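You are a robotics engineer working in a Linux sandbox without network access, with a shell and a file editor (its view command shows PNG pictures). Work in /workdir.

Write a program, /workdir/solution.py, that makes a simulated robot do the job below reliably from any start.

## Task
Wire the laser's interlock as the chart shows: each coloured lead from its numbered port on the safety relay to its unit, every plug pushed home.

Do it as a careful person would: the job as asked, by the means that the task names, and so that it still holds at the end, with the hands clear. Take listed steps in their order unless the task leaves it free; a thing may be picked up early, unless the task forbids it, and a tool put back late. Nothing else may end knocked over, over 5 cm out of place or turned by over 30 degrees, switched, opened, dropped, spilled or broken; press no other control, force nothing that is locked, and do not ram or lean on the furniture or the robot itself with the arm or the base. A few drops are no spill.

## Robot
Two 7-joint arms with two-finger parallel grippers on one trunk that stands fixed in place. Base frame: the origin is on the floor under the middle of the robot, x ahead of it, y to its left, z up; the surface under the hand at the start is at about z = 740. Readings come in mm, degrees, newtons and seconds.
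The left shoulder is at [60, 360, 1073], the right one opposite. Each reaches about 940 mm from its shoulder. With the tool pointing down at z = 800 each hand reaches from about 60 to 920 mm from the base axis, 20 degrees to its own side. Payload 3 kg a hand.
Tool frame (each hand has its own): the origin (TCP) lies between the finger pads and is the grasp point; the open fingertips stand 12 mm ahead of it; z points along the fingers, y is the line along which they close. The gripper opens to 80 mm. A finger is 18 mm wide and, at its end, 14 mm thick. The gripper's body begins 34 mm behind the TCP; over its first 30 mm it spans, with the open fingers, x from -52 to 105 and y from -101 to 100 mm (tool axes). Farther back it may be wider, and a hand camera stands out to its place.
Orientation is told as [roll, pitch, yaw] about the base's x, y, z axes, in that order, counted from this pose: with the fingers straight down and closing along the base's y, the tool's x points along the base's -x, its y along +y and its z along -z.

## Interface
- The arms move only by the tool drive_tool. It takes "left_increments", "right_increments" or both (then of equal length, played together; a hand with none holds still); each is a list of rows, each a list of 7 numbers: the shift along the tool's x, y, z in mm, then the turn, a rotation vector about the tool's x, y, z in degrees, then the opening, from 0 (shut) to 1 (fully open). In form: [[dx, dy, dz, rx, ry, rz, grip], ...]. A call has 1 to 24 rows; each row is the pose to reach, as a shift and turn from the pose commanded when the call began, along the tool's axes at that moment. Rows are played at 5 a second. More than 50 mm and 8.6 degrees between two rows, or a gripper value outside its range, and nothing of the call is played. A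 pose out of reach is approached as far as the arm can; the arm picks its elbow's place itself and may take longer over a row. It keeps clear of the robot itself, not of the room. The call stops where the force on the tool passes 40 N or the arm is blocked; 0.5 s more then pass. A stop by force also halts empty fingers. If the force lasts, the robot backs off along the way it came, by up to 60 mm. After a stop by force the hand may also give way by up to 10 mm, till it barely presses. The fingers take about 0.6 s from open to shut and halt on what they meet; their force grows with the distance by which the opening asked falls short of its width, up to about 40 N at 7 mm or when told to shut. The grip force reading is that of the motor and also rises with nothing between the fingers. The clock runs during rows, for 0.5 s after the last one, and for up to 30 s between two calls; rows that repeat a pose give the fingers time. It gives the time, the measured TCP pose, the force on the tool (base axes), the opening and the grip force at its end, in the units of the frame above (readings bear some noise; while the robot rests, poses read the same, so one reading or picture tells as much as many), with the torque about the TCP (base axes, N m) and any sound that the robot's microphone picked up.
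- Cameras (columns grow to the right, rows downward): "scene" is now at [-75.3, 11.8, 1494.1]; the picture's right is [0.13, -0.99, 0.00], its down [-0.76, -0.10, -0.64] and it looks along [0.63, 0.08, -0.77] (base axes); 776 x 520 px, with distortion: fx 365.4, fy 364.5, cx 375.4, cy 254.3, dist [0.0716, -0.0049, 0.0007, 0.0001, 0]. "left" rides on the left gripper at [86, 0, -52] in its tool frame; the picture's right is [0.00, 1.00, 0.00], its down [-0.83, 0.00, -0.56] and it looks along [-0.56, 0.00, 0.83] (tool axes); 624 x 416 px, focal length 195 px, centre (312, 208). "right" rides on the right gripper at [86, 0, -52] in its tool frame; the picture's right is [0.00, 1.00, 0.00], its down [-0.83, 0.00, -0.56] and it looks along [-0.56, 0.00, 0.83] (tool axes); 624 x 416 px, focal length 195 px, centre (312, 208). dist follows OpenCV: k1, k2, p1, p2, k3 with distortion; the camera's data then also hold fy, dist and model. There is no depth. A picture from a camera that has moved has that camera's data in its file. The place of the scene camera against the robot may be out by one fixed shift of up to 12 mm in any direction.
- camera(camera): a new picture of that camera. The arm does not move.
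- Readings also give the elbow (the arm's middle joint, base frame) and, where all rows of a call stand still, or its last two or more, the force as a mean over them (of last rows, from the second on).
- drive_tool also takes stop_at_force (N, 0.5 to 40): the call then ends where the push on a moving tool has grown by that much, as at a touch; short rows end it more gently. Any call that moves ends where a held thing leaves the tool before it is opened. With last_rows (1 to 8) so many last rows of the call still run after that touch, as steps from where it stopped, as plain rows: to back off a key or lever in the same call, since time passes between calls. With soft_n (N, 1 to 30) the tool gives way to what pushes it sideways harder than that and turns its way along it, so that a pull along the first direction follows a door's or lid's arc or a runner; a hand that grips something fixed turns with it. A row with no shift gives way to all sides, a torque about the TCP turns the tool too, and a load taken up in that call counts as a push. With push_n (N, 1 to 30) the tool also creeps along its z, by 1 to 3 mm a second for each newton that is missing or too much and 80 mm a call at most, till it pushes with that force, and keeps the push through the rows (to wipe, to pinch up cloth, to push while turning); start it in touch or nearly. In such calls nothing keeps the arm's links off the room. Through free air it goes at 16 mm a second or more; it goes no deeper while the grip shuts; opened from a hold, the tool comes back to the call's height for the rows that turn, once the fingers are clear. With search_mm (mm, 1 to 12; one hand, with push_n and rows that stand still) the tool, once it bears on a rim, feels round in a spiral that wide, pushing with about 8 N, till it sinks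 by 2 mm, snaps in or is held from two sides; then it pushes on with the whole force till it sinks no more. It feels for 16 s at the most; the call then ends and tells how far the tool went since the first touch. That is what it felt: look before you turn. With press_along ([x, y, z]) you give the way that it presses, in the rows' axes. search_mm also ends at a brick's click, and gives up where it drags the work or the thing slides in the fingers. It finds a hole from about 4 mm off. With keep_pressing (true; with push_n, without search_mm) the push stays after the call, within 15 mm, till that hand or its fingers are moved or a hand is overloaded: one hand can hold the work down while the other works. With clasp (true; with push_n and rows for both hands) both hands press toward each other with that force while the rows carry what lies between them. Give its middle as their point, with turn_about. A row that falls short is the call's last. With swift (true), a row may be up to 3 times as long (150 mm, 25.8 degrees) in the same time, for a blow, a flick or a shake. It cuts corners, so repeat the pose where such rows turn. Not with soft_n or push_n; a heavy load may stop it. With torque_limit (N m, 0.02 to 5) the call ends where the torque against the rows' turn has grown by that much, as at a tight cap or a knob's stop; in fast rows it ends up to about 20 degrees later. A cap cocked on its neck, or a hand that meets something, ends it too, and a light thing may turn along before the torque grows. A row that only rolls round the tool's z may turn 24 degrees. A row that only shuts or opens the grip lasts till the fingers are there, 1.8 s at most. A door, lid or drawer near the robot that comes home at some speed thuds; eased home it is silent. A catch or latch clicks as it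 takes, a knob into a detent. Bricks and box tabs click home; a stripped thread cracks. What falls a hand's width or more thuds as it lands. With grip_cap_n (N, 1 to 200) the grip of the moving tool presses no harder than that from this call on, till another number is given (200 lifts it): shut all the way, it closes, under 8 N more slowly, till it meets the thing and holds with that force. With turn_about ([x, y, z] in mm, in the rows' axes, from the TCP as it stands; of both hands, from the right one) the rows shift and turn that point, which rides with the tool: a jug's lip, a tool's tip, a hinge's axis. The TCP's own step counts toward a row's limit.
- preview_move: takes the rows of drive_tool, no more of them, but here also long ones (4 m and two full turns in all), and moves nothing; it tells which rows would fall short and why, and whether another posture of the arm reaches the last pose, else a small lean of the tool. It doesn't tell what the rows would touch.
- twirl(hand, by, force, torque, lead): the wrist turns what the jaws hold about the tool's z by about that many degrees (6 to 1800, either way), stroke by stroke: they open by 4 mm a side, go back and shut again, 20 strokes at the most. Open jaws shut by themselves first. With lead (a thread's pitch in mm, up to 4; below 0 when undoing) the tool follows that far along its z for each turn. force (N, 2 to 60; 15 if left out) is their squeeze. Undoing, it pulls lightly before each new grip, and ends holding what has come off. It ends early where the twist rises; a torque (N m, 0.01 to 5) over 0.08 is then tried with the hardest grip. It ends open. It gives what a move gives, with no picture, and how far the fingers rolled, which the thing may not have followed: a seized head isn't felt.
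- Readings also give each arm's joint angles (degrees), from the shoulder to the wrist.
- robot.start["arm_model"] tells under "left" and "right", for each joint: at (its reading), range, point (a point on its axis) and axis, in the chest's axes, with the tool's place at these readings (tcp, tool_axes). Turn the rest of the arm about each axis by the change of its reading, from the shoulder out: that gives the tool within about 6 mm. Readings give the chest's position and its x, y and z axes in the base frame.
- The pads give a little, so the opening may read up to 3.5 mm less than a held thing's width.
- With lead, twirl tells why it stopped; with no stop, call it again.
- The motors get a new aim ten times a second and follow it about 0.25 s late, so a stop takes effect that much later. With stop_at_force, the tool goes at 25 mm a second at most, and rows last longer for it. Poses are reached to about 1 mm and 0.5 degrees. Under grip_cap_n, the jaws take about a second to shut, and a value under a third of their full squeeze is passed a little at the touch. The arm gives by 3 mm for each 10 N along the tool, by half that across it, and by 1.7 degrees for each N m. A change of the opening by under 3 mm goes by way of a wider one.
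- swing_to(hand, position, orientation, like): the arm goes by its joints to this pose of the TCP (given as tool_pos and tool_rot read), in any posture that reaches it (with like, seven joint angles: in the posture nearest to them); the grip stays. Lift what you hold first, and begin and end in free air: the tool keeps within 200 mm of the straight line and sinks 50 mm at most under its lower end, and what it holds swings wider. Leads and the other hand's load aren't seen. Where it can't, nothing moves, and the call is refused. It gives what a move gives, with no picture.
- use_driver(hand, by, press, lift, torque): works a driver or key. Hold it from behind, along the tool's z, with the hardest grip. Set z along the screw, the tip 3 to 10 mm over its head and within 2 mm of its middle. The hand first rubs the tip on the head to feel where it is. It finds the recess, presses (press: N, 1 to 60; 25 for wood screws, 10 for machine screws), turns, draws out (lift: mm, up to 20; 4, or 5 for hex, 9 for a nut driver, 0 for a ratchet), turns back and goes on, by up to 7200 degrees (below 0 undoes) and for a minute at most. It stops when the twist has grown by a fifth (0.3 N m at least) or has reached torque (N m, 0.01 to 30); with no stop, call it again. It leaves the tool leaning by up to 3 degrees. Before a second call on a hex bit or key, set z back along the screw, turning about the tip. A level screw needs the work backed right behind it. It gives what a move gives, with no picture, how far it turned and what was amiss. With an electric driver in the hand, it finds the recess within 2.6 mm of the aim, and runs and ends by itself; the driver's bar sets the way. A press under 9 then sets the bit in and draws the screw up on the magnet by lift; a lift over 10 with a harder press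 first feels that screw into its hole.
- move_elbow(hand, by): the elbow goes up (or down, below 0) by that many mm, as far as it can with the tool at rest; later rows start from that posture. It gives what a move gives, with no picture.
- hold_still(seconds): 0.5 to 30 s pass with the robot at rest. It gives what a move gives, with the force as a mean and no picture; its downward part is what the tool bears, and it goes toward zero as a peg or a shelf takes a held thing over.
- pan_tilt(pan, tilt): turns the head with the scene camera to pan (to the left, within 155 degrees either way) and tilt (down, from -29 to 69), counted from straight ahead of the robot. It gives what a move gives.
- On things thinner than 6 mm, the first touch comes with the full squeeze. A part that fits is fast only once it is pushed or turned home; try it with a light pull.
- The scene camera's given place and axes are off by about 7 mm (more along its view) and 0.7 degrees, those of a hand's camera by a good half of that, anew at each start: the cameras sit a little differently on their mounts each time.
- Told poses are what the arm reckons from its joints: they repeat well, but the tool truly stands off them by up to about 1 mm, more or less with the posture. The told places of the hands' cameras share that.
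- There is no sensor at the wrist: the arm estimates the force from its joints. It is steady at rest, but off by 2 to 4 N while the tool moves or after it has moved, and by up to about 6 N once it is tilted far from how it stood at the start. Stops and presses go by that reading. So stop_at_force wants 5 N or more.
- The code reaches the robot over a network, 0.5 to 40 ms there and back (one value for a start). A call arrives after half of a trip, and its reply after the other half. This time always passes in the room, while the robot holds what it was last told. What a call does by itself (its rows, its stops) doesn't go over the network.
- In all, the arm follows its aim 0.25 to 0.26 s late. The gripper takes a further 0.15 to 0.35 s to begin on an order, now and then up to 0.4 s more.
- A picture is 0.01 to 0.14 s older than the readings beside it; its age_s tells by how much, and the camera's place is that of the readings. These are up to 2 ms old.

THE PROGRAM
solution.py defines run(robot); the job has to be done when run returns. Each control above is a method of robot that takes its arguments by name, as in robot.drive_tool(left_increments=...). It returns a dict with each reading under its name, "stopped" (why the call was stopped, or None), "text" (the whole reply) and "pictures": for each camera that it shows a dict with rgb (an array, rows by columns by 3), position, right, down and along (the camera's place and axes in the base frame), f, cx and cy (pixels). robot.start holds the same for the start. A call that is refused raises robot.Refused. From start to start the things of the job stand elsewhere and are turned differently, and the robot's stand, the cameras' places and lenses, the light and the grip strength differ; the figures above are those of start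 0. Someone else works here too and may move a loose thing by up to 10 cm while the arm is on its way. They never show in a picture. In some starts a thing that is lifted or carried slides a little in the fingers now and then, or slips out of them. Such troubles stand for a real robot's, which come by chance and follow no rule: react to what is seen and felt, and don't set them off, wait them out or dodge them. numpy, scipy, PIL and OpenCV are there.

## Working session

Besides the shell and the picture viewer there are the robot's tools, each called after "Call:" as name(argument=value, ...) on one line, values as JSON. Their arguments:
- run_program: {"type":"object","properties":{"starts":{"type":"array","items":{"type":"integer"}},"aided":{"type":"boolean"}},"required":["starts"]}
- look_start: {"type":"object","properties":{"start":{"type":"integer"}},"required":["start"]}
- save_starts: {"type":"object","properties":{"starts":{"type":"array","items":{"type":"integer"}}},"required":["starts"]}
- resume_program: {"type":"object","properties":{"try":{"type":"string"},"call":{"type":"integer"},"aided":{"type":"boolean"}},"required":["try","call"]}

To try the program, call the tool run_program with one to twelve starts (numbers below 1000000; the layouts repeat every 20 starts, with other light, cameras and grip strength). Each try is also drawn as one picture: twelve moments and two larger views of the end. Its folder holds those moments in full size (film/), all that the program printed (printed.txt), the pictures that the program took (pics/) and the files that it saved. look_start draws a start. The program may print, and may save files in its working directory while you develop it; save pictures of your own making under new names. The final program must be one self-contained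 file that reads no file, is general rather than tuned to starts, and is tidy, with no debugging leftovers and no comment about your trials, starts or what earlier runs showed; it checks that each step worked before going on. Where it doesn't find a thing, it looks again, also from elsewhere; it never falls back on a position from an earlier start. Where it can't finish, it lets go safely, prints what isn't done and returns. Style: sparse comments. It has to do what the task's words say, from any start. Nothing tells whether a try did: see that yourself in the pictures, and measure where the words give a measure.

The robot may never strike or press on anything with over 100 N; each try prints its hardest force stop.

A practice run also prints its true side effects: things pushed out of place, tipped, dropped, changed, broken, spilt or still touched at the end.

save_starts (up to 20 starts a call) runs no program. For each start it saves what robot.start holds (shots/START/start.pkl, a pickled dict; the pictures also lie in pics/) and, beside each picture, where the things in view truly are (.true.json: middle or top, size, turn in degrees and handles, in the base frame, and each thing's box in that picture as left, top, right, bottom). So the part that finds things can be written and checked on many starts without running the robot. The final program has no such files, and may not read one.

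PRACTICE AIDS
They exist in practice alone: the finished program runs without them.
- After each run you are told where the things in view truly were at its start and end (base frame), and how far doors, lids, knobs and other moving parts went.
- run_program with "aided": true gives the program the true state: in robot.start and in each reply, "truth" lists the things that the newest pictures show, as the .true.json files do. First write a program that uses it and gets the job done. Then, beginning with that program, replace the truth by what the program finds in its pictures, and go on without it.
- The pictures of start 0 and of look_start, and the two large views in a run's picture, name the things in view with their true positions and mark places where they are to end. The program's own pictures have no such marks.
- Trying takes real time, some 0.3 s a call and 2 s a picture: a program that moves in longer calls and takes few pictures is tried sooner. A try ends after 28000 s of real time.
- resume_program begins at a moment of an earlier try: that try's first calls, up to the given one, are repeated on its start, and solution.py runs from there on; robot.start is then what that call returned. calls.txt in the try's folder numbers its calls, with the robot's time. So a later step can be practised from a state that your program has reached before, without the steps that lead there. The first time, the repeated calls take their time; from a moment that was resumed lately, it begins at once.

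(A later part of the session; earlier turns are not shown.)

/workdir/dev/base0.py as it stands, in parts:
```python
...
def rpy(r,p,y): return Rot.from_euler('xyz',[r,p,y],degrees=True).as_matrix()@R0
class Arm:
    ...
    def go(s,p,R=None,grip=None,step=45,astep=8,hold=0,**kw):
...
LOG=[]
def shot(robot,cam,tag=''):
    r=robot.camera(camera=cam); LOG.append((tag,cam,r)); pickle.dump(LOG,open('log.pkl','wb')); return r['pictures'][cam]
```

View /workdir/tmp/a.png

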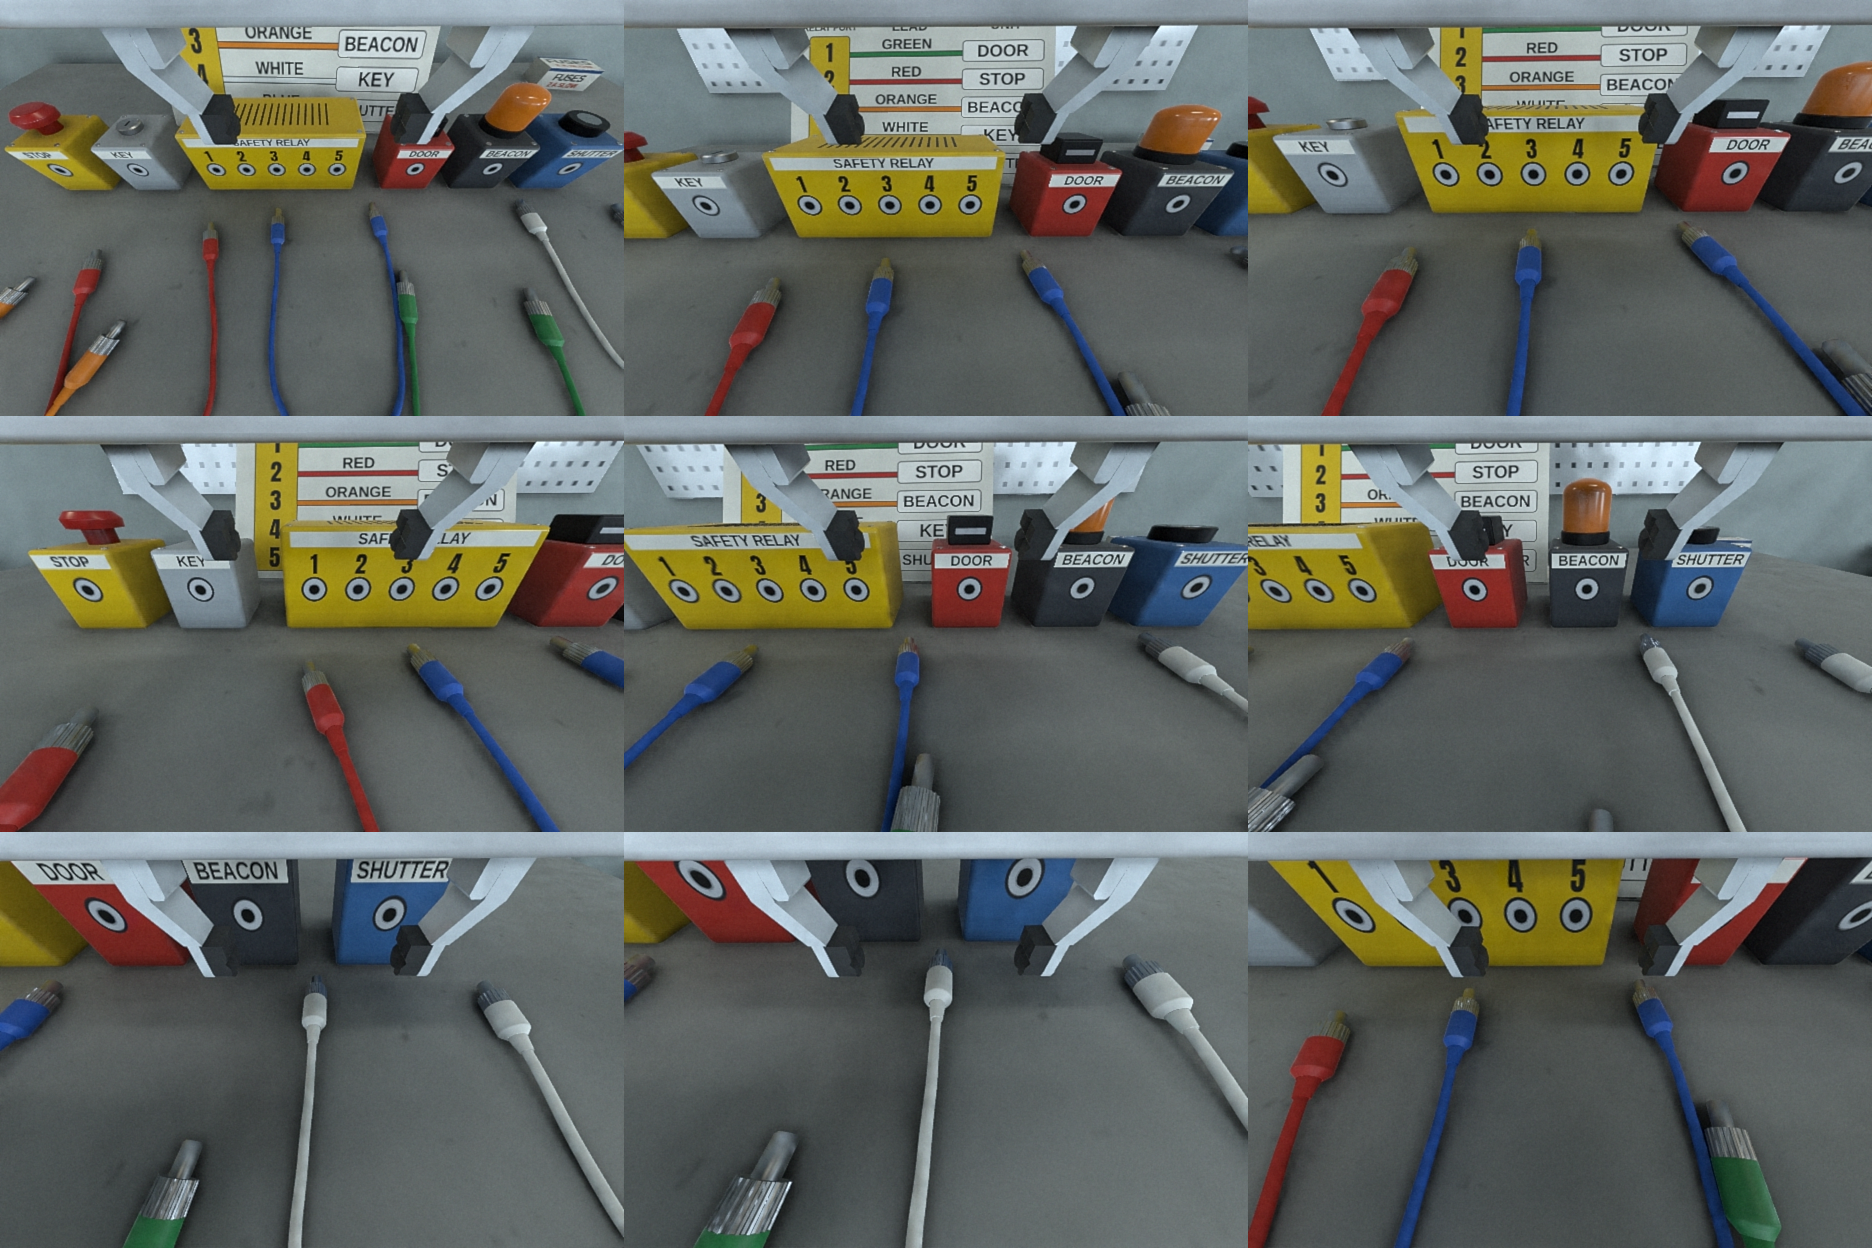

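```bash
cd /workdir; cat > dev/geo.py <<'EOF'
import numpy as np, cv2, pickle
def axes(p): return np.array([p['right'],p['down'],p['along']],float)
def ray(p,u,v):
    d=np.array([(u-p['cx'])/p['f'],(v-p['cy'])/p['f'],1.])@axes(p); return d/np.linalg.norm(d)
def proj(p,X):
    c=(np.asarray(X,float)-p['position'])@axes(p).T
    return np.stack([p['cx']+p['f']*c[...,0]/c[...,2],p['cy']+p['f']*c[...,1]/c[...,2]],-1)
def tri(obs):
    A=np.zeros((3,3));b=np.zeros(3)
    for p,u,v in obs:
        d=ray(p,u,v);M=np.eye(3)-np.outer(d,d);A+=M;b+=M@p['position']
    X=np.linalg.solve(A,b);return X,[np.round(proj(p,X)-[u,v],1) for p,u,v in obs]
def rect(p,o,a,b,na,nb):
    g=np.asarray(o,float)+np.arange(na)[None,:,None]*np.asarray(a,float)+np.arange(nb)[:,None,None]*np.asarray(b,float)
    uv=proj(p,g).astype(np.float32)-0.5
    return cv2.remap(p['rgb'],uv[...,0],uv[...,1],cv2.INTER_CUBIC)
EOF
python3 -c "
import sys;sys.path.insert(0,'dev')
from geo import *
L=pickle.load(open('runs/002_start0/log.pkl','rb'))
P=[r['pictures'][c] for t,c,r in L]
def o(i,x,y): return (P[i],624-(x-624*(i%3)),416-(y-416*(i//3)))
print('p1',tri([o(0,210,170),o(1,810,205),o(2,1445,174),o(3,314,589),o(4,683,591)]))
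print('p5',tri([o(0,337,170),o(1,970,204),o(2,1621,174),o(3,490,588),o(4,856,589),o(8,1575,915)]))
print('door',tri([o(0,415,169),o(1,1074,204),o(2,1736,173),o(4,969,589),o(5,1474,590),o(6,104,915)]))
print('beacon',tri([o(0,492,169),o(1,1178,203),o(4,1083,588),o(5,1587,589),o(6,247,914)]))
print('shutter',tri([o(0,572,169),o(4,1195,587),o(5,1700,588),o(6,389,913)]))
print('key',tri([o(0,138,170),o(1,706,205),o(2,1331,174),o(3,201,589)]))
print('stop',tri([o(0,62,170),o(3,88,589)]))
print('relay tl',tri([o(1,763,153),o(2,1397,112),o(3,286,526)]))
print('beacon top',tri([o(1,1195,107),o(5,1587,478),o(0,540,84)]))
print(P[6]['position'],P[6]['f'],P[6]['right'],P[6]['along'])
ims=[rect(P[i],[690,320,880],[0,-.4,0],[0,0,-.4],1400,380) for i in (1,)]
a=rect(P[8],[560,60,747],[0,-.15,0],[-.15,0,0],600,700)
b=rect(P[7],[560,-60,747],[0,-.15,0],[-.15,0,0],600,700)
c=rect(P[0],[640,180,747],[0,-.15,0],[-.15,0,0],600,700)
cv2.imwrite('tmp/a.png',np.hstack([a,b,c])[:,:,::-1])
"
```

```text
p1 (array([646.73243041, 218.87274667, 781.19254433]), [array([-4.6,  0.3]), array([3.1, 0.4]), array([ 1.1, -0.3]), array([ 1.5, -0.8]), array([1.8, 1.1])])
p5 (array([646.39714315,  69.23222671, 782.14986129]), [array([-0. ,  0.3]), array([ 0.7, -0. ]), array([0. , 0.4]), array([-0. , -1.3]), array([0.5, 0.3]), array([-1.4,  0.3])])
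door (array([646.46052447, -26.65383103, 781.9779179 ]), [array([-0.4, -0.9]), array([ 0.2, -0.2]), array([ 1.1, -0.9]), array([0.2, 0.2]), array([-0. ,  0.9]), array([0.3, 1.6])])
beacon (array([ 647.18002671, -122.01542496,  782.16492778]), [array([-1.1, -0.6]), array([ 0.9, -0.8]), array([ 1.4, -0.1]), array([0.1, 0.5]), array([-0.3,  1.3])])
shutter (array([ 646.93314384, -216.74120883,  782.8772412 ]), [array([ 0.9, -0.5]), array([-0.3, -0.2]), array([0.2, 0.3]), array([-0.8,  1.3])])
key (array([645.6915622 , 312.13344804, 781.55589693]), [array([0.3, 0.1]), array([1.6, 0.3]), array([-1.6, -0.2]), array([-0.5, -0.5])])
stop (array([645.16478926, 405.36179579, 781.5854357 ]), [array([1.4, 0. ]), array([-1.9, -0.5])])
relay tl (array([646.45362006, 237.9879407 , 828.91437318]), [array([0.5, 0.4]), array([-0.2,  0.4]), array([-0.2, -0.9])])
beacon top (array([ 679.75869486, -121.48117644,  861.53408055]), [array([0.6, 2.7]), array([-1.3,  0.9]), array([ 2.3, -3.2])])
[ 504.1 -164.9  842.2] 194.8 [ 1.1e-03  1.0e+00 -9.0e-04] [ 0.5603 -0.0014 -0.8283]
```

View /workdir/runs/002_start0/film.png

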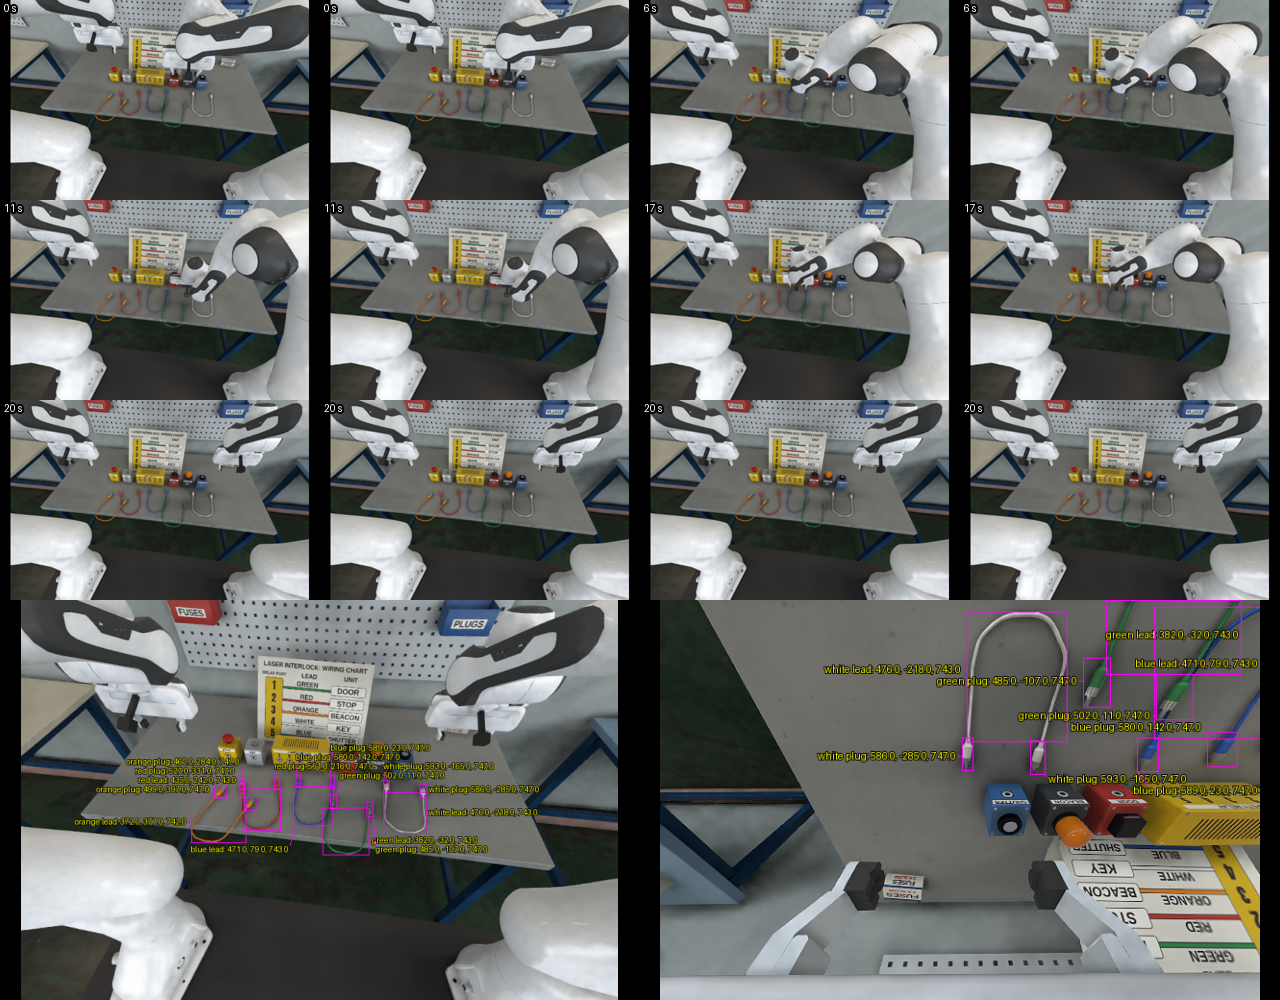

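View /workdir/tmp/a.png

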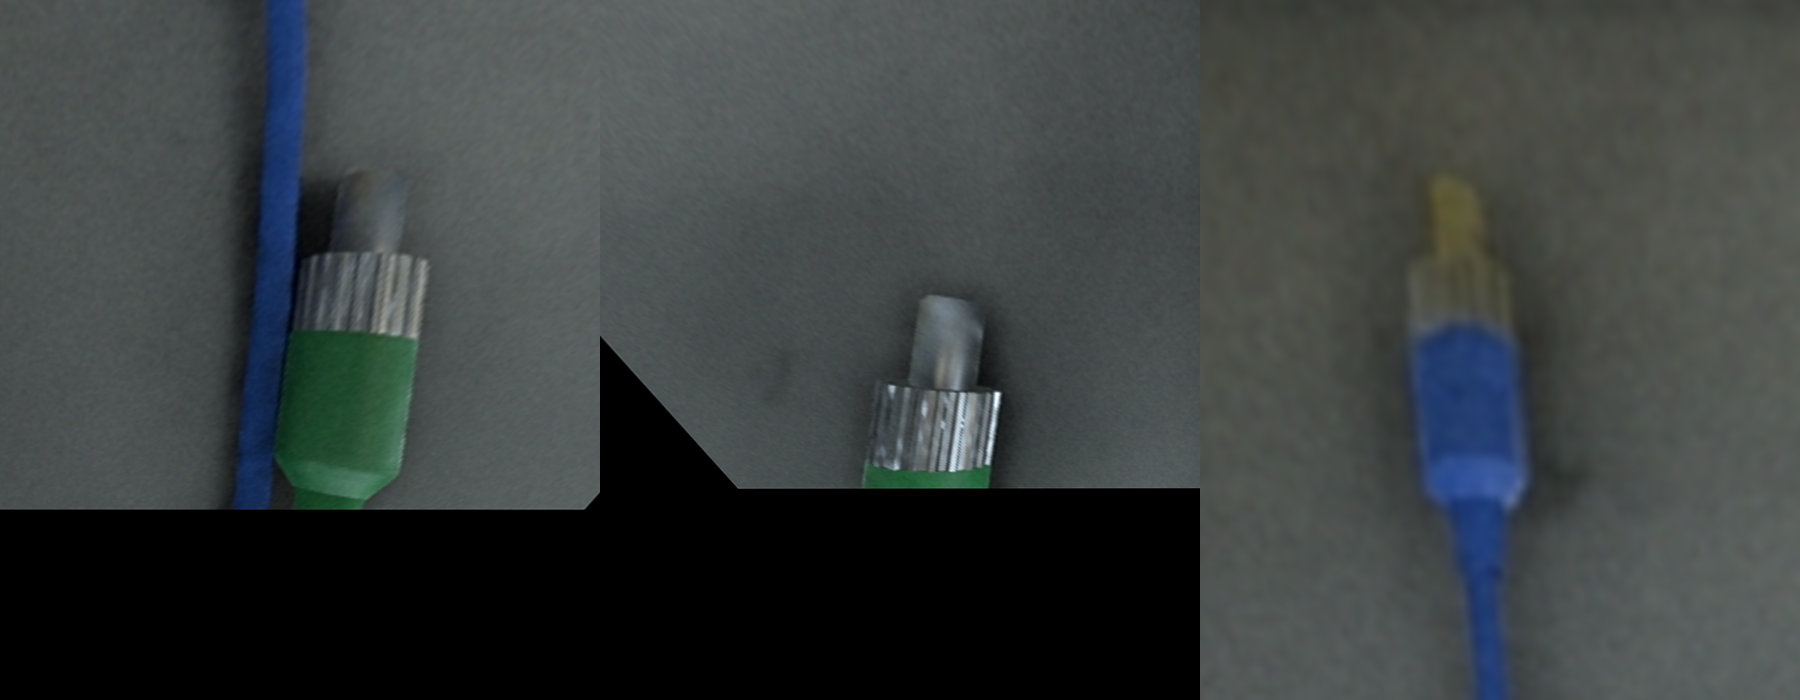

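```bash
cd /workdir; python3 -c "
import json,numpy as np,pickle,itertools
for s in range(20):
    T={}
    for c in ('scene','left','right'):
        for t in json.load(open(f'shots/{s}/pics/000_{c}.true.json'))['things']:
            T[(t['name'],tuple(t['centre']))]=t
    pl=[t for t in T.values() if 'plug' in t['name']]
    C=np.array([t['centre'] for t in pl])
    d=min(np.linalg.norm(a-b) for a,b in itertools.combinations(C,2))
    print(s,len(pl),'x',C[:,0].min(),C[:,0].max(),'y',C[:,1].min(),C[:,1].max(),'z',C[:,2].min(),C[:,2].max(),'yaw',min(t['yaw'] for t in pl)+90,max(t['yaw'] for t in pl)+90,'mind',round(d), set(t['name'] for t in T.values() if 'plug' not in t['name'] and 'lead' not in t['name']))
"
```

```text
0 10 x 460.0 593.0 y -285.0 397.0 z 747.0 747.0 yaw -19.0 16.0 mind 72 set()
1 10 x 573.0 754.0 y -289.0 492.0 z 747.0 748.0 yaw -33.0 34.0 mind 51 set()
2 10 x 427.0 558.0 y -302.0 504.0 z 747.0 747.0 yaw -28.0 14.0 mind 47 set()
3 10 x 507.0 673.0 y -364.0 331.0 z 747.0 747.0 yaw -25.0 21.0 mind 42 set()
4 10 x 590.0 692.0 y -431.0 344.0 z 747.0 748.0 yaw -12.0 32.0 mind 53 set()
5 10 x 522.0 618.0 y -452.0 239.0 z 747.0 748.0 yaw -28.0 17.0 mind 26 set()
6 10 x 525.0 636.0 y -403.0 298.0 z 747.0 747.0 yaw -16.0 14.0 mind 54 set()
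7 10 x 593.0 725.0 y -185.0 386.0 z 747.0 748.0 yaw -27.0 21.0 mind 50 set()
8 10 x 564.0 644.0 y -409.0 410.0 z 747.0 747.0 yaw -7.0 20.0 mind 72 {'wiring chart'}
9 10 x 605.0 694.0 y -367.0 247.0 z 747.0 747.0 yaw -11.0 19.0 mind 49 set()
10 10 x 539.0 640.0 y -352.0 450.0 z 747.0 747.0 yaw -31.0 1.0 mind 35 set()
11 10 x 531.0 644.0 y -387.0 396.0 z 747.0 748.0 yaw -5.0 11.0 mind 59 set()
12 10 x 495.0 588.0 y -308.0 532.0 z 747.0 747.0 yaw -1.0 14.0 mind 47 {'wiring chart'}
13 10 x 536.0 647.0 y -380.0 333.0 z 747.0 747.0 yaw -26.0 31.0 mind 47 set()
14 10 x 457.0 593.0 y -190.0 473.0 z 747.0 748.0 yaw -29.0 19.0 mind 36 set()
15 10 x 511.0 631.0 y -180.0 474.0 z 747.0 747.0 yaw -10.0 22.0 mind 46 set()
16 10 x 627.0 741.0 y -252.0 445.0 z 747.0 747.0 yaw -12.0 6.0 mind 59 set()
17 10 x 505.0 581.0 y -149.0 558.0 z 747.0 747.0 yaw 0.0 29.0 mind 41 set()
18 10 x 564.0 668.0 y -382.0 347.0 z 747.0 747.0 yaw -26.0 17.0 mind 64 set()
19 10 x 433.0 567.0 y -310.0 466.0 z 747.0 748.0 yaw -32.0 35.0 mind 49 set()
```

```bash
cd /workdir; cat dev/base0.py > solution.py; cat >> solution.py <<'EOF'
def run(robot):
    L=Arm(robot,'left'); R=Arm(robot,'right')
    r=L.go([450,550,1050])
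    R.go([560,144,850],grip=0.19)
    for y in (144,-122):
      for t in (0,-10,-20,-30):
        R.go([580,y,800],rpy(0,t,0)); R.go([590,y,782],rpy(0,t,0))
        r=R.go([640,y,782],step=5,stop_at_force=6); print('face',y,t,R.p,R.F,r['right_wrist_torque'],r['stopped'])
        R.go([580,y,800])
    for t in (0,-10,-15,-20,-25,-30):
        R.go([600,-380,800],rpy(0,t,0))
        r=R.go([600,-380,740],step=5,stop_at_force=6); print('table',t,R.p,R.F,r['right_wrist_torque'],r['stopped'])
        R.go([600,-380,800])
    R.go([500,0,1000],rpy(0,0,90))
    R.go([400,50,1150],rpy(0,0,90))
    shot(robot,'scene')
    L.go([400,330,1150],rpy(70,0,0)@Rot.from_euler('z',-90,degrees=True).as_matrix())
    R.go([400,50,1150],rpy(0,0,0))
    shot(robot,'left');shot(robot,'scene')
EOF
```

```text
(no output)
```

Call:
run_program(starts=[0])

```text
start 0: the program ran to its end; ended at 83 s after 59 calls; force stops 1, the hardest at 40 N; side effects: none; picture: runs/003_start0/film.png
truly, at the start (base frame, mm): green lead middle [382.0, -32.0, 743.0]; green plug middle [502.0, 11.0, 747.0], turned -98.0 degrees; green plug middle [485.0, -107.0, 747.0], turned -98.0 degrees; red lead middle [435.0, 242.0, 743.0]; red plug middle [527.0, 331.0, 747.0], turned -74.0 degrees; red plug middle [561.0, 216.0, 747.0], turned -74.0 degrees; orange lead middle [372.0, 377.0, 742.0]; orange plug middle [499.0, 397.0, 747.0], turned -109.0 degrees; orange plug middle [460.0, 284.0, 747.0], turned -109.0 degrees; white lead middle [476.0, -218.0, 743.0]; white plug middle [593.0, -165.0, 747.0], turned -93.0 degrees; white plug middle [586.0, -285.0, 747.0], turned -93.0 degrees; blue lead middle [471.0, 79.0, 743.0]; blue plug middle [580.0, 142.0, 747.0], turned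 -86.0 degrees; blue plug middle [589.0, 23.0, 747.0], turned -86.0 degrees
truly, at the end (base frame, mm): green lead middle [382.0, -32.0, 743.0]; green plug middle [502.0, 11.0, 747.0], turned -98.0 degrees; green plug middle [485.0, -107.0, 747.0], turned -98.0 degrees; red lead middle [435.0, 242.0, 743.0]; red plug middle [527.0, 331.0, 747.0], turned -74.0 degrees; red plug middle [561.0, 216.0, 747.0], turned -74.0 degrees; orange lead middle [372.0, 377.0, 742.0]; orange plug middle [499.0, 397.0, 747.0], turned -109.0 degrees; orange plug middle [460.0, 284.0, 747.0], turned -109.0 degrees; white lead middle [476.0, -218.0, 743.0]; white plug middle [593.0, -165.0, 747.0], turned -93.0 degrees; white plug middle [586.0, -285.0, 747.0], turned -93.0 degrees; blue lead middle [471.0, 79.0, 743.0]; blue plug middle [580.0, 142.0, 747.0], turned -86.0 degrees; blue plug middle [589.0, 23.0, 747.0], turned -86.0 degrees
topped in row 10 (right hand): the force on the tool changed by as much as was asked; the commanded pose now lies on the row's line, as far along as the tool got
face -122 0 [ 608.7 -123.   781.6] [-1.1  0.5  0.7] [-0.06, 0.0, -0.03] stopped in row 6 (right hand): the force on the tool changed by as much as was asked; the commanded pose now lies on the row's line, as far along as the tool got
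face -122 -10 [ 617.4 -121.8  781.8] [-1.5 -0.1 -0.2] [-0.09, -0.13, 0.01] stopped in row 7 (right hand): the force on the tool changed by as much as was asked; the commanded pose now lies on the row's line, as far along as the tool got
face -122 -20 [ 627.2 -122.6  781.9] [-2.9 -0.2  0.9] [-0.06, -0.07, -0.05] stopped in row 9 (right hand): the force on the tool changed by as much as was asked; the commanded pose now lies on the row's line, as far along as the tool got
face -122 -30 [ 631.2 -121.7  782.5] [-5.9 -3.1  4.7] [-0.02, -0.11, 0.0] stopped in row 10 (right hand): the force on the tool changed by as much as was asked; the commanded pose now lies on the row's line, as far along as the tool got
table 0 [ 600.5 -378.6  752.3] [0.  0.7 0.9] [-0.2, 0.12, -0.05] stopped in row 11 (right hand): the force on the tool changed by as much as was asked; the commanded pose now lies on the row's line, as far along as the tool got
table -10 [ 600.3 -380.8  753.7] [-0.8  0.1  1. ] [-0.09, 0.09, -0.09] stopped in row 11 (right hand): the force on the tool changed by as much as was asked; the commanded pose now lies on the row's line, as far along as the tool got
table -15 [ 600.7 -380.2  754.2] [0.7 0.9 1.4] [-0.1, 0.19, 0.13] stopped in row 11 (right hand): the force on the tool passed its limit at 40 N (the readings are from after the stop); the commanded pose is now the measured one
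table -20 [ 599.5 -380.   754.7] [-2.1 -0.8  1.7] [0.03, -0.03, -0.02] stopped in row 11 (right hand): the force on the tool changed by as much as was asked; the commanded pose now lies on the row's line, as far along as the tool got
table -25 [ 599.9 -380.6  755.1] [-1.8 -0.7  0.7] [-0.02, -0.05, -0.01] stopped in row 11 (right hand): the force on the tool changed by as much as was asked; the commanded pose now lies on the row's line, as far along as the tool got
table -30 [ 599.8 -379.4  755.4] [-2.2 -1.6  1.5] [0.19, -0.01, 0.03] stopped in row 11 (right hand): the force on the tool changed by as much as was asked; the commanded pose now lies on the row's line, as far along as the tool got
```

```bash
cd /workdir; cut -c1-110 runs/003_start0/printed.txt | head -6; python3 -c "
import pickle,cv2,numpy as np
L=pickle.load(open('runs/003_start0/log.pkl','rb'))
ims=[r['pictures'][c]['rgb'] for t,c,r in L]
print([ (r['left_tool_pos'],r['left_tool_rot']) for t,c,r in L])
ims[1]=cv2.resize(ims[1],(776,520))
cv2.imwrite('tmp/a.png',np.hstack(ims[:2])[:,:,::-1])
"
```

```text
face 144 0 [593.2 144.2 781.5] [-0.2  0.2  0.6] [-0.07, -0.02, -0.02] stopped in row 3 (right hand): the force
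face 144 -10 [634.1 143.9 781.8] [-3.  -1.   0.6] [-0.03, -0.04, -0.15] stopped in row 10 (right hand): the fo
face 144 -20 [632.9 144.5 783.6] [-2.2 -0.1 -0.6] [-0.18, -0.18, 0.09] stopped in row 10 (right hand): the for
face 144 -30 [631.5 144.3 781.8] [-2.4 -1.   1.1] [0.0, -0.05, 0.03] stopped in row 10 (right hand): the force
face -122 0 [ 608.7 -123.   781.6] [-1.1  0.5  0.7] [-0.06, 0.0, -0.03] stopped in row 6 (right hand): the for
face -122 -10 [ 617.4 -121.8  781.8] [-1.5 -0.1 -0.2] [-0.09, -0.13, 0.01] stopped in row 7 (right hand): the Traceback (most recent call last):
  File "<string>", line 5, in <module>
    print([ (r['left_tool_pos'],r['left_tool_rot']) for t,c,r in L])
             ~^^^^^^^^^^^^^^^^^
KeyError: 'left_tool_pos'
```

View /workdir/tmp/a.png

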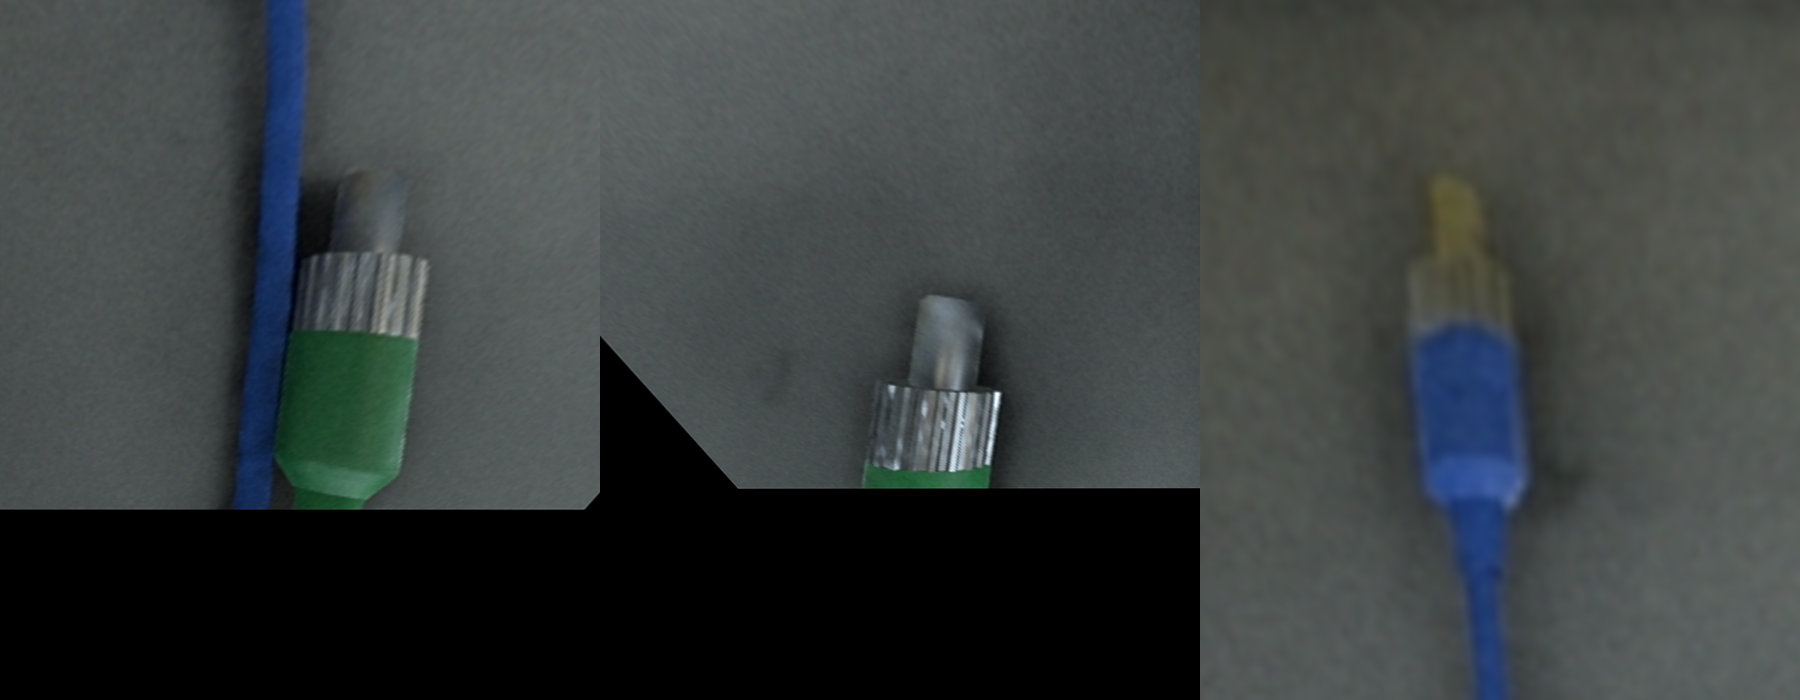

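```bash
cd /workdir; cat dev/base0.py > solution.py; cat >> solution.py <<'EOF'
def say(A,tag):
    r=A.r; extra=[l for l in r['text'].split('\n') if not l.startswith(('left_','right_','chest','head','time_s','left joints','right joints'))]
    print(tag,r['time_s'],A.p,r[A.side+'_tool_rot'],'F',A.F,'gap',A.gap,r[A.side+'_grasp_force'],extra)
def plugs(r,c): return [(t['centre'],t['yaw'],t['tilt']) for t in r['truth'] if t['name']==c+' plug']
def run(robot):
    L=Arm(robot,'left'); R=Arm(robot,'right')
    L.go([450,550,1050])
    T=-25
    c=np.array([589,23,747.]);a=4;d=np.array([np.cos(np.radians(a)),np.sin(np.radians(a)),0])
    g=c-5*d
    R.go([g[0]-30,g[1],830],rpy(0,T,a),grip=0.4)
    R.go([g[0],g[1],775]); shot(robot,'right')
    R.go([g[0],g[1],756],step=10); say(R,'down'); shot(robot,'right')
    R.go(R.cp,grip=0,hold=3); say(R,'grip'); shot(robot,'right')
    R.go([g[0],g[1],800],step=20); say(R,'lift'); shot(robot,'right'); print(plugs(LOG[-1][2],'blue'))
    R.go([590,69,790.7],rpy(0,T,0),step=20); say(R,'pre'); shot(robot,'right'); print(plugs(LOG[-1][2],'blue'))
    L.go([500,330,900],rpy(0,-40,-80)); L.go([540,240,850],rpy(0,-35,-80)); say(L,'L'); shot(robot,'left'); print(plugs(LOG[-1][2],'blue'))
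    R.go([605,69,790.7],step=10); say(R,'near'); shot(robot,'left'); shot(robot,'right')
    R.go([630,69,790.7],step=2,stop_at_force=8); say(R,'touch'); shot(robot,'left'); print(plugs(LOG[-1][2],'blue'))
    R.go(R.cp,hold=3,push_n=15,search_mm=4,press_along=[float(v) for v in R.cR.T@[1,0,0]]); say(R,'search'); shot(robot,'left'); print(plugs(LOG[-1][2],'blue'))
    R.go(R.cp-[8,0,0],step=1,stop_at_force=6); say(R,'pull'); shot(robot,'left'); print(plugs(LOG[-1][2],'blue'))
    R.go(R.cp,grip=0.33,hold=3); say(R,'open')
    R.go(R.cp+[-15,0,60],step=20); say(R,'up'); shot(robot,'left'); shot(robot,'right'); print(plugs(LOG[-1][2],'blue'))
    R.go([560,-300,1000]); L.go([500,500,1000]); shot(robot,'scene')
EOF
cat > dev/mont.py <<'EOF'
import pickle,cv2,numpy as np,sys
L=pickle.load(open(sys.argv[1]+'/log.pkl','rb'))
idx=[int(x) for x in sys.argv[2].split(',')] if len(sys.argv)>2 and sys.argv[2]!='all' else range(len(L))
nc=int(sys.argv[3]) if len(sys.argv)>3 else 3
sc=float(sys.argv[4]) if len(sys.argv)>4 else 1
ims=[]
for i in idx:
    t,c,r=L[i]; im=r['pictures'][c]['rgb'] if 'pictures' in r else r['rgb']
    im=cv2.resize(im,(624,416)) if c=='scene' else im[::-1,::-1].copy()
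    im=cv2.resize(im,None,fx=sc,fy=sc,interpolation=cv2.INTER_AREA)
    cv2.putText(im,f'{i} {t}',(3,14),0,0.5,(255,0,255),1); ims.append(im)
while len(ims)%nc: ims.append(ims[0]*0)
cv2.imwrite('tmp/a.png',np.vstack([np.hstack(ims[i:i+nc]) for i in range(0,len(ims),nc)])[:,:,::-1])
EOF
```

```text
(no output)
```

Call:
run_program(starts=[0], aided=true)

```text
start 0: the program ran to its end; ended at 37 s after 31 calls; force stops 0; side effects: none; picture: runs/004_start0/film.png
truly, at the start (base frame, mm): green lead middle [382.0, -32.0, 743.0]; green plug middle [502.0, 11.0, 747.0], turned -98.0 degrees; green plug middle [485.0, -107.0, 747.0], turned -98.0 degrees; red lead middle [435.0, 242.0, 743.0]; red plug middle [527.0, 331.0, 747.0], turned -74.0 degrees; red plug middle [561.0, 216.0, 747.0], turned -74.0 degrees; orange lead middle [372.0, 377.0, 742.0]; orange plug middle [499.0, 397.0, 747.0], turned -109.0 degrees; orange plug middle [460.0, 284.0, 747.0], turned -109.0 degrees; white lead middle [476.0, -218.0, 743.0]; white plug middle [593.0, -165.0, 747.0], turned -93.0 degrees; white plug middle [586.0, -285.0, 747.0], turned -93.0 degrees; blue lead middle [471.0, 79.0, 743.0]; blue plug middle [580.0, 142.0, 747.0], turned -86.0 degrees; blue plug middle [589.0, 23.0, 747.0], turned -86.0 degrees
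truly, at the end (base frame, mm): green lead middle [382.0, -32.0, 743.0]; green plug middle [502.0, 11.0, 747.0], turned -98.0 degrees; green plug middle [485.0, -107.0, 747.0], turned -98.0 degrees; red lead middle [435.0, 242.0, 743.0]; red plug middle [527.0, 331.0, 747.0], turned -74.0 degrees; red plug middle [561.0, 216.0, 747.0], turned -74.0 degrees; orange lead middle [372.0, 377.0, 742.0]; orange plug middle [499.0, 397.0, 747.0], turned -109.0 degrees; orange plug middle [460.0, 284.0, 747.0], turned -109.0 degrees; white lead middle [476.0, -218.0, 743.0]; white plug middle [593.0, -165.0, 747.0], turned -93.0 degrees; white plug middle [586.0, -285.0, 747.0], turned -93.0 degrees; blue lead middle [493.0, 104.0, 754.0]; blue plug middle [580.0, 144.0, 747.0], turned -97.0 degrees; blue plug middle [629.0, 71.0, 780.0], turned -91.0 degrees
down 6.5 [584.1  22.4 756.6] [0.0, -25.2, 4.1] F [-2.2  0.   1.1] gap 31.5 0.0 []
grip 8.3 [584.1  22.4 756.3] [0.0, -25.2, 4.1] F [-1.8 -0.3  0.8] gap 13.6 39.8 []
lift 9.5 [584.   22.4 799.9] [-0.1, -25.2, 4.0] F [-2.8 -1.2 -0.1] gap 13.6 39.9 []
[([580.0, 143.0, 747.0], -86.0, 90), ([589.0, 23.0, 791.0], -86.0, 90)]
pre 10.7 [589.9  68.7 790.5] [-0.2, -24.9, -0.1] F [-1.9 -1.2 -1.2] gap 13.6 39.8 []
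[([579.0, 143.0, 747.0], -91.0, 90), ([594.0, 69.0, 781.0], -90.0, 90)]
L 15.3 [539.6 240.5 850.6] [-0.1, -35.1, -80.0] F [ 0.7 -0.3 -0.3] gap 80.0 0.0 []
[([579.0, 143.0, 747.0], -91.0, 90), ([595.0, 69.0, 782.0], -90.0, 90)]
near 16.3 [605.1  68.8 790.7] [-0.1, -24.9, 0.0] F [-2.5 -1.7  1. ] gap 13.6 39.6 []
touch 19.0 [619.4  70.6 789.2] [0.0, -24.8, 0.1] F [ 1.9  3.3 -2.7] gap 13.6 39.9 ["stopped in row 10 (right hand): the force on the tool changed by as much as was asked; the commanded pose now lies on the row's line, as far along as the tool got"]
[([580.0, 143.0, 747.0], -96.0, 90), ([624.0, 71.0, 780.0], -90.0, 90)]
search 26.8 [624.7  71.3 789.7] [-0.7, -25.2, -0.2] F [-2.8 -1.   1. ] gap 13.5 40.1 ['the right tool went since the first touch: [4.7, 0.6, 0.0]', 'heard: snap', 'stopped in row 4 (right hand): it sank and bears again, or is held from two sides; the commanded pose is now the measured one']
[([580.0, 144.0, 747.0], -97.0, 90), ([629.0, 71.0, 780.0], -91.0, 89)]
pull 28.4 [624.6  71.3 789.7] [-0.7, -25.2, -0.2] F [-1.2 -0.6  0.6] gap 13.5 39.7 ["stopped in row 5 (right hand): the force on the tool changed by as much as was asked; the commanded pose now lies on the row's line, as far along as the tool got"]
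[([580.0, 144.0, 747.0], -97.0, 90), ([629.0, 71.0, 780.0], -91.0, 89)]
open 30.2 [624.6  71.2 789.7] [-0.7, -25.2, -0.2] F [-1.7 -1.   0.8] gap 26.5 0.1 []
up 31.5 [609.4  71.1 849.2] [-0.7, -25.2, -0.3] F [-2.3 -0.8 -0.6] gap 26.5 0.1 []
[([580.0, 144.0, 747.0], -97.0, 90), ([629.0, 71.0, 780.0], -91.0, 89)]
```

```bash
cd /workdir; d=$(ls -d runs/* | tail -1); cat $d/printed.txt | cut -c1-420; python3 dev/mont.py $d all 4 0.75
```

```text
down 6.5 [584.1  22.4 756.6] [0.0, -25.2, 4.1] F [-2.2  0.   1.1] gap 31.5 0.0 []
grip 8.3 [584.1  22.4 756.3] [0.0, -25.2, 4.1] F [-1.8 -0.3  0.8] gap 13.6 39.8 []
lift 9.5 [584.   22.4 799.9] [-0.1, -25.2, 4.0] F [-2.8 -1.2 -0.1] gap 13.6 39.9 []
[([580.0, 143.0, 747.0], -86.0, 90), ([589.0, 23.0, 791.0], -86.0, 90)]
pre 10.7 [589.9  68.7 790.5] [-0.2, -24.9, -0.1] F [-1.9 -1.2 -1.2] gap 13.6 39.8 []
[([579.0, 143.0, 747.0], -91.0, 90), ([594.0, 69.0, 781.0], -90.0, 90)]
L 15.3 [539.6 240.5 850.6] [-0.1, -35.1, -80.0] F [ 0.7 -0.3 -0.3] gap 80.0 0.0 []
[([579.0, 143.0, 747.0], -91.0, 90), ([595.0, 69.0, 782.0], -90.0, 90)]
near 16.3 [605.1  68.8 790.7] [-0.1, -24.9, 0.0] F [-2.5 -1.7  1. ] gap 13.6 39.6 []
touch 19.0 [619.4  70.6 789.2] [0.0, -24.8, 0.1] F [ 1.9  3.3 -2.7] gap 13.6 39.9 ["stopped in row 10 (right hand): the force on the tool changed by as much as was asked; the commanded pose now lies on the row's line, as far along as the tool got"]
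[([580.0, 143.0, 747.0], -96.0, 90), ([624.0, 71.0, 780.0], -90.0, 90)]
search 26.8 [624.7  71.3 789.7] [-0.7, -25.2, -0.2] F [-2.8 -1.   1. ] gap 13.5 40.1 ['the right tool went since the first touch: [4.7, 0.6, 0.0]', 'heard: snap', 'stopped in row 4 (right hand): it sank and bears again, or is held from two sides; the commanded pose is now the measured one']
[([580.0, 144.0, 747.0], -97.0, 90), ([629.0, 71.0, 780.0], -91.0, 89)]
pull 28.4 [624.6  71.3 789.7] [-0.7, -25.2, -0.2] F [-1.2 -0.6  0.6] gap 13.5 39.7 ["stopped in row 5 (right hand): the force on the tool changed by as much as was asked; the commanded pose now lies on the row's line, as far along as the tool got"]
[([580.0, 144.0, 747.0], -97.0, 90), ([629.0, 71.0, 780.0], -91.0, 89)]
open 30.2 [624.6  71.2 789.7] [-0.7, -25.2, -0.2] F [-1.7 -1.   0.8] gap 26.5 0.1 []
up 31.5 [609.4  71.1 849.2] [-0.7, -25.2, -0.3] F [-2.3 -0.8 -0.6] gap 26.5 0.1 []
[([580.0, 144.0, 747.0], -97.0, 90), ([629.0, 71.0, 780.0], -91.0, 89)]
```

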